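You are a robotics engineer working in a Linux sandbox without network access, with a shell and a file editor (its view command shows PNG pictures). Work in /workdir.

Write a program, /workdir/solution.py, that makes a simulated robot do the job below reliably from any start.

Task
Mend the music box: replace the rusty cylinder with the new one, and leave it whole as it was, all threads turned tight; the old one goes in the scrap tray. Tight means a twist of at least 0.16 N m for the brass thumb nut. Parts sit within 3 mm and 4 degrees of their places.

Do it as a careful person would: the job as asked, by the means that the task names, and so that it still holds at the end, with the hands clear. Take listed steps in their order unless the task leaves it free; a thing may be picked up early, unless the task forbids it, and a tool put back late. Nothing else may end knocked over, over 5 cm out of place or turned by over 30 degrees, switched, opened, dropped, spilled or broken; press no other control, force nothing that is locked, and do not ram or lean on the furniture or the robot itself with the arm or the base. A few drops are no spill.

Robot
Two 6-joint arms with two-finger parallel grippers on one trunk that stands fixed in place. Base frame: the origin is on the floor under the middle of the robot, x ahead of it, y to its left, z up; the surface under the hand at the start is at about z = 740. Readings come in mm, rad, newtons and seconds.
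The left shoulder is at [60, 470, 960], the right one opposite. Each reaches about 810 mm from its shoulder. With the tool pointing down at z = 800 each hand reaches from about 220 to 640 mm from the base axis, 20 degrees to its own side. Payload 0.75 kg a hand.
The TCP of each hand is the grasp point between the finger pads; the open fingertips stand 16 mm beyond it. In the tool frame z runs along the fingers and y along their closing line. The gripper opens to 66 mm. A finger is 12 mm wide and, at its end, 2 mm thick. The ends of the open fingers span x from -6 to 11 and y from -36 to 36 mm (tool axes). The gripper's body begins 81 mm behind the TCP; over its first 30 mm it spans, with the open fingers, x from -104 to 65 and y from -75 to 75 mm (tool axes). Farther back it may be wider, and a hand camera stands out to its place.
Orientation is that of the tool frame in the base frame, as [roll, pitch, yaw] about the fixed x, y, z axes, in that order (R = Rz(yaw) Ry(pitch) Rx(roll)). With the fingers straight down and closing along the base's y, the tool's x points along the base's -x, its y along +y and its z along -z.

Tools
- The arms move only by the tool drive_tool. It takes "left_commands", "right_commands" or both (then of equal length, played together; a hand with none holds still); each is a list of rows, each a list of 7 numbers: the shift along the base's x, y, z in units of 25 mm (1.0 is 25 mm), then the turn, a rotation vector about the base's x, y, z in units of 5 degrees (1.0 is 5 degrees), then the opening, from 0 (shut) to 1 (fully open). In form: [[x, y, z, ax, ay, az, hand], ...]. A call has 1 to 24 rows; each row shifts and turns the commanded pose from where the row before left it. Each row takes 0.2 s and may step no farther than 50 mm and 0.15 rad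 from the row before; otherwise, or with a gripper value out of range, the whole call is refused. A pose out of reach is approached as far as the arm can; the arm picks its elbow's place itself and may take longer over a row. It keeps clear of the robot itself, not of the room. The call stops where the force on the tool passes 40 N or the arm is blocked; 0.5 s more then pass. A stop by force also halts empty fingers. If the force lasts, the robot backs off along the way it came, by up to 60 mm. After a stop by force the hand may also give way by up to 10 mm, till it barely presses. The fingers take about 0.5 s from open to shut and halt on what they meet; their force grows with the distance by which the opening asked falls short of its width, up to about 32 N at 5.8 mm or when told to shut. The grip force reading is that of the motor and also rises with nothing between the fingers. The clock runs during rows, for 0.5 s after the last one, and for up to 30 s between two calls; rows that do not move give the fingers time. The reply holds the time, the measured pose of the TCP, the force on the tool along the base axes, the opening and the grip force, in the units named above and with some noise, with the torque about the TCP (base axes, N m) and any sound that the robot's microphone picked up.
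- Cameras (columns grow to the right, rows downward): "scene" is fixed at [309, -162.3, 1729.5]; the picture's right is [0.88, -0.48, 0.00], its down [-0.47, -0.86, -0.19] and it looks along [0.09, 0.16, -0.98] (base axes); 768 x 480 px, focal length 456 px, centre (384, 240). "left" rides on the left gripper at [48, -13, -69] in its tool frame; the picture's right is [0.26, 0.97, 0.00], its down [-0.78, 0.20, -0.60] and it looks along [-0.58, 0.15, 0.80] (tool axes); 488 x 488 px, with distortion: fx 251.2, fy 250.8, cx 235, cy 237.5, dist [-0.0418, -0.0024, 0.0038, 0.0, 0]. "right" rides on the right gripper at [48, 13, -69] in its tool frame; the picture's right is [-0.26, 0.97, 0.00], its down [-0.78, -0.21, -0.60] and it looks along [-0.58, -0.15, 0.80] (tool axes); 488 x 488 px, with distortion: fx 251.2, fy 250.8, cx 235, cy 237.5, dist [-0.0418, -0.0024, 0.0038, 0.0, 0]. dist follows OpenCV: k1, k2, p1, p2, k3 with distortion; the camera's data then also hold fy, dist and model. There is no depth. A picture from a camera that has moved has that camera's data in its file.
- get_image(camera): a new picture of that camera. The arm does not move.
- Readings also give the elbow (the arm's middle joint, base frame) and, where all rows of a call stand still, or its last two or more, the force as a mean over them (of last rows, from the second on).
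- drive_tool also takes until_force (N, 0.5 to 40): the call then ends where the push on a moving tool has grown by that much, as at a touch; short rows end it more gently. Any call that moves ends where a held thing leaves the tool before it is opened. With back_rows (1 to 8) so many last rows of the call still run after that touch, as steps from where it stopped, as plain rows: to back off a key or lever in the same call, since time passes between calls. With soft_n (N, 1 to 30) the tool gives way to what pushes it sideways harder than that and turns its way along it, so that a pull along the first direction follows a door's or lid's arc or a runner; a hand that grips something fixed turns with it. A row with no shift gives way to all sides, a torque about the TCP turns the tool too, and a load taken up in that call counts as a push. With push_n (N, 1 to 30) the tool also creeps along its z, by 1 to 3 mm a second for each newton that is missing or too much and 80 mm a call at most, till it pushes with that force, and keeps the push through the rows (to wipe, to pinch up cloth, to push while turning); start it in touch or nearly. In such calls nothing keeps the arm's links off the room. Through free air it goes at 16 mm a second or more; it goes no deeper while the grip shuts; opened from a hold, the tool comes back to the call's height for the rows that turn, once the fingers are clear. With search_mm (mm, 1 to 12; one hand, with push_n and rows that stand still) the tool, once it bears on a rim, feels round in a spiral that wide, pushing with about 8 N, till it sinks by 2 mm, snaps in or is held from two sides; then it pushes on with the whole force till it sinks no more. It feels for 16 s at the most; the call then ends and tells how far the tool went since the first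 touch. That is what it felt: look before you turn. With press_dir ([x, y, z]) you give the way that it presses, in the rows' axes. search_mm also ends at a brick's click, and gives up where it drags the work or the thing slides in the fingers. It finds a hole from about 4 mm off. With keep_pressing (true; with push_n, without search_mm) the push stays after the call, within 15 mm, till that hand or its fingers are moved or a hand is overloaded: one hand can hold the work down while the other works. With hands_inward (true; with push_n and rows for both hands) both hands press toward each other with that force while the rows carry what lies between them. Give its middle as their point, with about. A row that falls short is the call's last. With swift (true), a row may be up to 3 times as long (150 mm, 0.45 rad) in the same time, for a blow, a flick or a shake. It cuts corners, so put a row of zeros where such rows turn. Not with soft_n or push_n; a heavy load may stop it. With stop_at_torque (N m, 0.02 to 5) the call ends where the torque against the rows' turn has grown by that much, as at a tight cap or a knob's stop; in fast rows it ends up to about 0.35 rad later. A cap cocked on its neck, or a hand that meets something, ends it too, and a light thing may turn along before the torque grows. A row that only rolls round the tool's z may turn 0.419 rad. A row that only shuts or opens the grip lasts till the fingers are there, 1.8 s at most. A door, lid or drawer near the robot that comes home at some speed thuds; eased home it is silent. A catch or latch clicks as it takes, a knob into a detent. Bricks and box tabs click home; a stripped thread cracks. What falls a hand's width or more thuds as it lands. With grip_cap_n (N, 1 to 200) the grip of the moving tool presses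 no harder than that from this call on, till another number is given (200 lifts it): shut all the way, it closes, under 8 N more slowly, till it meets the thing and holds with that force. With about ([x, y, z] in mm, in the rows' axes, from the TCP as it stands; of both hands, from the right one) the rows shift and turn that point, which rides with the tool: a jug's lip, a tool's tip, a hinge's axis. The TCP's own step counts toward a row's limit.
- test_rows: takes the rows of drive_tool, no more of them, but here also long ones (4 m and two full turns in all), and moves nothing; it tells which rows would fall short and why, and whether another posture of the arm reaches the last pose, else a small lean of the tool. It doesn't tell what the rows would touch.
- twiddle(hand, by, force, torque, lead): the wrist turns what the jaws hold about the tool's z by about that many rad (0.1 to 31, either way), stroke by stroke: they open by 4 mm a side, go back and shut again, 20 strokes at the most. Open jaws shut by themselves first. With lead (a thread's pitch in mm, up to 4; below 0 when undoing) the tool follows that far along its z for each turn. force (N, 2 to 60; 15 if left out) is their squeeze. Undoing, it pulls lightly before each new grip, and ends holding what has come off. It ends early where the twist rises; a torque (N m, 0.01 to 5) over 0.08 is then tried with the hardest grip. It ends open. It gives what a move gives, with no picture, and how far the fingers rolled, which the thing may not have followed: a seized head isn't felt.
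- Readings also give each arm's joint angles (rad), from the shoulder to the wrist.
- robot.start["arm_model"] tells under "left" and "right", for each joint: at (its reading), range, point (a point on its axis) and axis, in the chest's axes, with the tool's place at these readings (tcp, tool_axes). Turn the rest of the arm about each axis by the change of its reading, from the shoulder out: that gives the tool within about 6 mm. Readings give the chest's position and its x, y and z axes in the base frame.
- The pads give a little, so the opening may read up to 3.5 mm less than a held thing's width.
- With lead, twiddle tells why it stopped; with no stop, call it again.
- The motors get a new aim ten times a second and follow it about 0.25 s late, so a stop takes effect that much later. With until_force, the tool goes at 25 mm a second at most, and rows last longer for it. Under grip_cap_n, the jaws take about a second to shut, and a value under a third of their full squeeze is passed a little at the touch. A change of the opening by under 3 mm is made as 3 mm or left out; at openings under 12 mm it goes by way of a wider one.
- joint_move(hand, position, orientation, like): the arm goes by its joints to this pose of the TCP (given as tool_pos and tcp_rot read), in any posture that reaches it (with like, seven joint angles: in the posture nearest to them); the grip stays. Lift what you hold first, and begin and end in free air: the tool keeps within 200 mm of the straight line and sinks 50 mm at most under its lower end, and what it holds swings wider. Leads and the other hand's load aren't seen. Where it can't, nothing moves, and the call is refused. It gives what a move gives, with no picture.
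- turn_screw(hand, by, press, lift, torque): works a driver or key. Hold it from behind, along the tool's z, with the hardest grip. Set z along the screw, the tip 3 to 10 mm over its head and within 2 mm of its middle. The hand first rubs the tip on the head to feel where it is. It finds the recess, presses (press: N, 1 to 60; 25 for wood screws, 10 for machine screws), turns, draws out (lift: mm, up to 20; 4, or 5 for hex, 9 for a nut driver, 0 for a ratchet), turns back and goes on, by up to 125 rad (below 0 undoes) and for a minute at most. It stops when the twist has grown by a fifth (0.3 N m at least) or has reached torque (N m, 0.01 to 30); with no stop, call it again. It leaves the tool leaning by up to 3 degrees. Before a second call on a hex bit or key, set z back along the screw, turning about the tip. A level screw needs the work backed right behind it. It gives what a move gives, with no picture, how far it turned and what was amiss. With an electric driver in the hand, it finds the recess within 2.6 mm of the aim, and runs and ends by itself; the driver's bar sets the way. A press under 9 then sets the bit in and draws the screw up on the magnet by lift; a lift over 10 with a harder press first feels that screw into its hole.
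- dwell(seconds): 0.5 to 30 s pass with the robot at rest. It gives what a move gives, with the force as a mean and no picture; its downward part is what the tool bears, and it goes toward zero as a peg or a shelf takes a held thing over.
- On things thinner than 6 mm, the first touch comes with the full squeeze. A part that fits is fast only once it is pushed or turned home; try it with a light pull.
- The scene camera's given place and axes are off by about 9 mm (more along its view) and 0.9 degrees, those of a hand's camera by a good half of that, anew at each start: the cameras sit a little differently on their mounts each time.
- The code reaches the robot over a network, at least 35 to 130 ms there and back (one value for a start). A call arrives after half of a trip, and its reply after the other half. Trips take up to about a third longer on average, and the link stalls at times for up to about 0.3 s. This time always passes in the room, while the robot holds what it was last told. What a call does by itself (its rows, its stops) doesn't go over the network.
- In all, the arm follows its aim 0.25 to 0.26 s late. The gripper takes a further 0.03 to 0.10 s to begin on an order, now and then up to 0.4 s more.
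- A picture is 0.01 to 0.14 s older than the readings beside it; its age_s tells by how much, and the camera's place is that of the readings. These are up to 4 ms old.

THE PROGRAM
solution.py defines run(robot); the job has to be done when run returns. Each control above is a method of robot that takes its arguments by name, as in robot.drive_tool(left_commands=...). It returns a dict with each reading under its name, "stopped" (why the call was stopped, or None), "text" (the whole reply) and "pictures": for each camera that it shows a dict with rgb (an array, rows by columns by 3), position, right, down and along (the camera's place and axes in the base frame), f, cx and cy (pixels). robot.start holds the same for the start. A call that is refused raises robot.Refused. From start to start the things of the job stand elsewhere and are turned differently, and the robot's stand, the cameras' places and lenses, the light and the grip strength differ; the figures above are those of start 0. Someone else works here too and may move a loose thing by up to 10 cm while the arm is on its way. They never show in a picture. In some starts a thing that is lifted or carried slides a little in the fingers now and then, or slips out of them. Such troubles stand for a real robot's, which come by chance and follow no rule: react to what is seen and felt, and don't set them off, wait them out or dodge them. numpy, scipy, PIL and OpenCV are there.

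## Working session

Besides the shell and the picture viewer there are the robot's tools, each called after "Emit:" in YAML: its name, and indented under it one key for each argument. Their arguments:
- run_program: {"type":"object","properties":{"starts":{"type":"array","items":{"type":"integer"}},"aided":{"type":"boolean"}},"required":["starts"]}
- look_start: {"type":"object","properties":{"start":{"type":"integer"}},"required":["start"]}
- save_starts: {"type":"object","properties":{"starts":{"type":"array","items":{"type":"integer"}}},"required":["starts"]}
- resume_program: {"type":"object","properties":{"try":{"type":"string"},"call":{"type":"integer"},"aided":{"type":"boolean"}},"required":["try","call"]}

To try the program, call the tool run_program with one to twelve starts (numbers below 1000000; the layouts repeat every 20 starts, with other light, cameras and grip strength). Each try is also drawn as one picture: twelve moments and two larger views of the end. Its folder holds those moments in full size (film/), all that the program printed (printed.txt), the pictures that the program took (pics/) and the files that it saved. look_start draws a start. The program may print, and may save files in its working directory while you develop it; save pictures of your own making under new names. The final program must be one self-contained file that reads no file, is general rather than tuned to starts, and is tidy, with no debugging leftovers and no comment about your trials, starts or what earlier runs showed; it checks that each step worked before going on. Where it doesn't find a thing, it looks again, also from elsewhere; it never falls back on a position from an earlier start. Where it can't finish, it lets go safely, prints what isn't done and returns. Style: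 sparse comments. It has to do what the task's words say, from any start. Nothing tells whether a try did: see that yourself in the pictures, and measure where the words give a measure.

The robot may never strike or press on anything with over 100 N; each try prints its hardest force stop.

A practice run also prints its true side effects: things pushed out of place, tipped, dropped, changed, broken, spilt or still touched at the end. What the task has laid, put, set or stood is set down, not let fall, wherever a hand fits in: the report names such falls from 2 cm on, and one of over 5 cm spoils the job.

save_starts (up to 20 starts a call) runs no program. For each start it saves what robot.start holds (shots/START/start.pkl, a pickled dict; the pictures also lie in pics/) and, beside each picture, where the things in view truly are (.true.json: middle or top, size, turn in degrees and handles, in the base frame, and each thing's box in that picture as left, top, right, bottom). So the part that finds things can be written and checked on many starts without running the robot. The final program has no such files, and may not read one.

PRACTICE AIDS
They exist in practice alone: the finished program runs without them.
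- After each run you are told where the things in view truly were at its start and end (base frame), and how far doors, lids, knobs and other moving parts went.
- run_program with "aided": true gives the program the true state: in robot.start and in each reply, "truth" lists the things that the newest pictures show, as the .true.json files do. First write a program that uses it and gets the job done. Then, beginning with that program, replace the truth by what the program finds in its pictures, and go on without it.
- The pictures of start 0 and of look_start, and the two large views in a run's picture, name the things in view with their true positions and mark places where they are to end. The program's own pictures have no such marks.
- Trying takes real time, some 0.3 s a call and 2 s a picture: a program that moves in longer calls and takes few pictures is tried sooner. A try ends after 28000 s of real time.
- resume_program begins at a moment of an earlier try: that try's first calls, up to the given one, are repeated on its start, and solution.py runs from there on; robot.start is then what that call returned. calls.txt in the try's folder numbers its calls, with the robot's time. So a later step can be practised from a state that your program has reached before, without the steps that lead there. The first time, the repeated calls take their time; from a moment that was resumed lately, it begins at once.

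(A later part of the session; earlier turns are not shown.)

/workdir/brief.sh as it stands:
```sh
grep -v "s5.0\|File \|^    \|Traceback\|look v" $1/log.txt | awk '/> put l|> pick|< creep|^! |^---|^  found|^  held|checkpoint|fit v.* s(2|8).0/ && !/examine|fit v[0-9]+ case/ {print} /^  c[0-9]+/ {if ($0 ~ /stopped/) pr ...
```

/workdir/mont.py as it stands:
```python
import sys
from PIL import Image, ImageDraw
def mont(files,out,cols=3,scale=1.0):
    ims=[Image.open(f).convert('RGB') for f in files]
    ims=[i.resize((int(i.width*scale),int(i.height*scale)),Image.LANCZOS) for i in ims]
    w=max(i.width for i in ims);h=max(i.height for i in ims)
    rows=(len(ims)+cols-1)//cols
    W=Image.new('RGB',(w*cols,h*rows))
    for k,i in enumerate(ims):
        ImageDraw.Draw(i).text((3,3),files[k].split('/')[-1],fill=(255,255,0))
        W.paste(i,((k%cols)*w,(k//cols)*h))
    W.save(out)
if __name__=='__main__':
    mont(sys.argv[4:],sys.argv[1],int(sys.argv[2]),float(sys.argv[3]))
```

```bash
cd /workdir && cp cand_084.py solution.py && cmp solution.py runs/085_start543/solution.py && echo restored; grep -n "twists" dev.py; grep -H "^twists" runs/0[4-9]*/log.txt | sed 's#runs/##; s#/log.txt##' | cut -c1-190 | tail -70
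```

```text
restored
137:_wrap(Job,'tighten',post=lambda s,r,idle: print('twists [%.3f] idle %.3f grip'%(r,idle),s.arm.get('finger_force')))
063_start427:twists [0.265] idle 0.030 grip 30.7
063_start427:twists [0.222] idle 0.040 grip 29.7
066_start432:twists [0.280] idle 0.037 grip 31.7
066_start432:twists [0.025] idle 0.027 grip 32.2
066_start432:twists [0.223] idle 0.027 grip 31.8
066_start433:twists [0.253] idle 0.030 grip 33.1
066_start433:twists [0.225] idle 0.030 grip 33.3
066_start434:twists [0.247] idle 0.040 grip 32.0
066_start434:twists [0.250] idle 0.040 grip 31.7
066_start437:twists [0.252] idle 0.037 grip 32.9
066_start437:twists [0.228] idle 0.032 grip 33.0
066_start438:twists [0.278] idle 0.035 grip 32.8
066_start438:twists [0.242] idle 0.030 grip 32.6
066_start439:twists [0.253] idle 0.030 grip 33.3
066_start439:twists [0.247] idle 0.025 grip 33.2
066_start440:twists [0.245] idle 0.025 grip 33.0
066_start440:twists [0.248] idle 0.023 grip 33.2
066_start441:twists [0.233] idle 0.037 grip 32.9
066_start441:twists [0.233] idle 0.030 grip 33.1
066_start442:twists [0.232] idle 0.030 grip 27.0
066_start442:twists [0.250] idle 0.030 grip 27.0
066_start443:twists [0.248] idle 0.020 grip 33.2
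066_start443:twists [0.300] idle 0.033 grip 33.2
069_start444:twists [0.240] idle 0.030 grip 32.2
069_start444:twists [0.235] idle 0.023 grip 32.1
069_start445:twists [0.242] idle 0.033 grip 33.3
069_start445:twists [0.243] idle 0.032 grip 33.2
069_start446:twists [0.250] idle 0.033 grip 32.9
069_start446:twists [0.240] idle 0.025 grip 33.2
069_start447:twists [0.240] idle 0.030 grip 33.3
069_start447:twists [0.255] idle 0.022 grip 33.4
069_start448:twists [0.248] idle 0.037 grip 29.5
069_start448:twists [0.230] idle 0.030 grip 29.3
069_start449:twists [0.258] idle 0.023 grip 32.8
069_start449:twists [0.232] idle 0.025 grip 33.0
069_start450:twists [0.247] idle 0.020 grip 33.6
069_start450:twists [0.257] idle 0.023 grip 32.9
069_start451:twists [0.253] idle 0.030 grip 32.8
069_start451:twists [0.222] idle 0.020 grip 32.9
069_start452:twists [0.232] idle 0.038 grip 32.9
069_start452:twists [0.268] idle 0.033 grip 32.4
069_start453:twists [0.238] idle 0.025 grip 32.8
069_start453:twists [0.233] idle 0.027 grip 32.5
069_start454:twists [0.242] idle 0.032 grip 32.1
069_start454:twists [0.227] idle 0.027 grip 31.3
069_start455:twists [0.230] idle 0.033 grip 33.2
069_start455:twists [0.258] idle 0.030 grip 32.7
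070_start456:twists [0.235] idle 0.030 grip 33.1
070_start456:twists [0.223] idle 0.033 grip 32.4
070_start457:twists [0.210] idle 0.023 grip 28.0
070_start457:twists [0.255] idle 0.023 grip 28.2
070_start457:twists [0.255] idle 0.025 grip 27.8
070_start458:twists [0.227] idle 0.022 grip 33.4
070_start458:twists [0.237] idle 0.030 grip 33.4
070_start460:twists [0.258] idle 0.020 grip 33.8
070_start460:twists [0.240] idle 0.023 grip 33.3
070_start461:twists [0.232] idle 0.025 grip 28.0
070_start461:twists [0.243] idle 0.030 grip 27.8
070_start462:twists [0.248] idle 0.030 grip 29.0
070_start462:twists [0.235] idle 0.030 grip 29.2
070_start463:twists [0.247] idle 0.020 grip 33.2
070_start463:twists [0.237] idle 0.037 grip 32.7
070_start464:twists [0.262] idle 0.023 grip 33.0
070_start464:twists [0.233] idle 0.022 grip 32.9
070_start465:twists [0.238] idle 0.027 grip 33.5
070_start465:twists [0.223] idle 0.033 grip 33.0
070_start466:twists [0.250] idle 0.030 grip 32.8
070_start466:twists [0.267] idle 0.020 grip 32.7
070_start467:twists [0.247] idle 0.030 grip 31.1
070_start467:twists [0.235] idle 0.032 grip 30.7
```

```bash
cd /workdir && cmp solution.py runs/084_start524/solution.py && cmp solution.py runs/085_start543/solution.py && echo "same file as in the 20 tries"; grep -nE "truth|open\(|pickle|imwrite|imread|/workdir|sys\.|os\." solution.py; echo "--- comments"; grep -n "#" solution.py; echo "--- prints"; grep -n "print(" solution.py; echo "--- imports"; grep -nE "^(import|from) " solution.py; echo "--- slips"; grep -c slipped runs/08[45]_*/printed.txt | grep -v ":0"; python3 mont.py v/m2.png 5 0.42 $(for d in runs/08[45]_*; do ls $d/film/* | sort | tail -1; done) ; ls runs/085_start543/film
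```

```text
same file as in the 20 tries
--- comments
279:# Errors of an arm: joint zeros, foot, camera mount, sag, and a remainder that depends on the posture.
285:# Outlines of an open finger's end: the tip's edge, the pad's front edge, the back.
1042:# A way to hold a part: the tool's pose in the part's axes, the width held, the opening to go round it,
1043:# and how the closing pads will turn the part.
--- prints
1669:                print(f'Starting the step over: {mishap}')
1871:            print(f'Not done: slide the case back ({reason}).')
2084:            print(f'Gave up: {reason}. Not done: {"; ".join(what for what, _ in steps[done:])}.')
2086:    print('The music box is mended and the rusty cylinder is in the scrap tray.')
--- imports
2:import collections
3:import contextlib
4:import functools
5:import itertools
7:import cv2
8:import numpy as np
9:from scipy.spatial import ConvexHull, cKDTree
10:from scipy.spatial.transform import Rotation
--- slips
runs/084_start529/printed.txt:4
runs/084_start531/printed.txt:3
runs/085_start536/printed.txt:1
runs/085_start541/printed.txt:1
00_0s.png
01_33s.png
02_82s.png
03_130s.png
04_208s.png
05_291s.png
06_449s.png
07_615s.png
08_765s.png
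09_899s.png
10_1111s.png
11_1236s.png
```

View /workdir/v/m2.png

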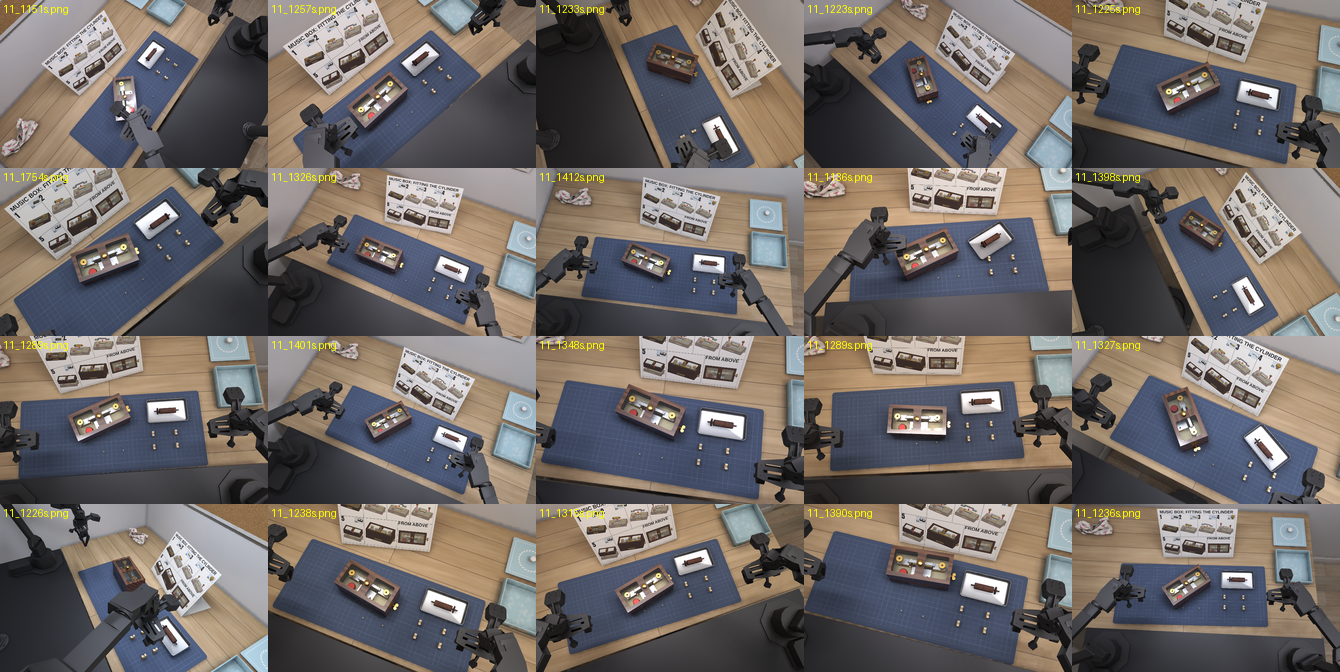

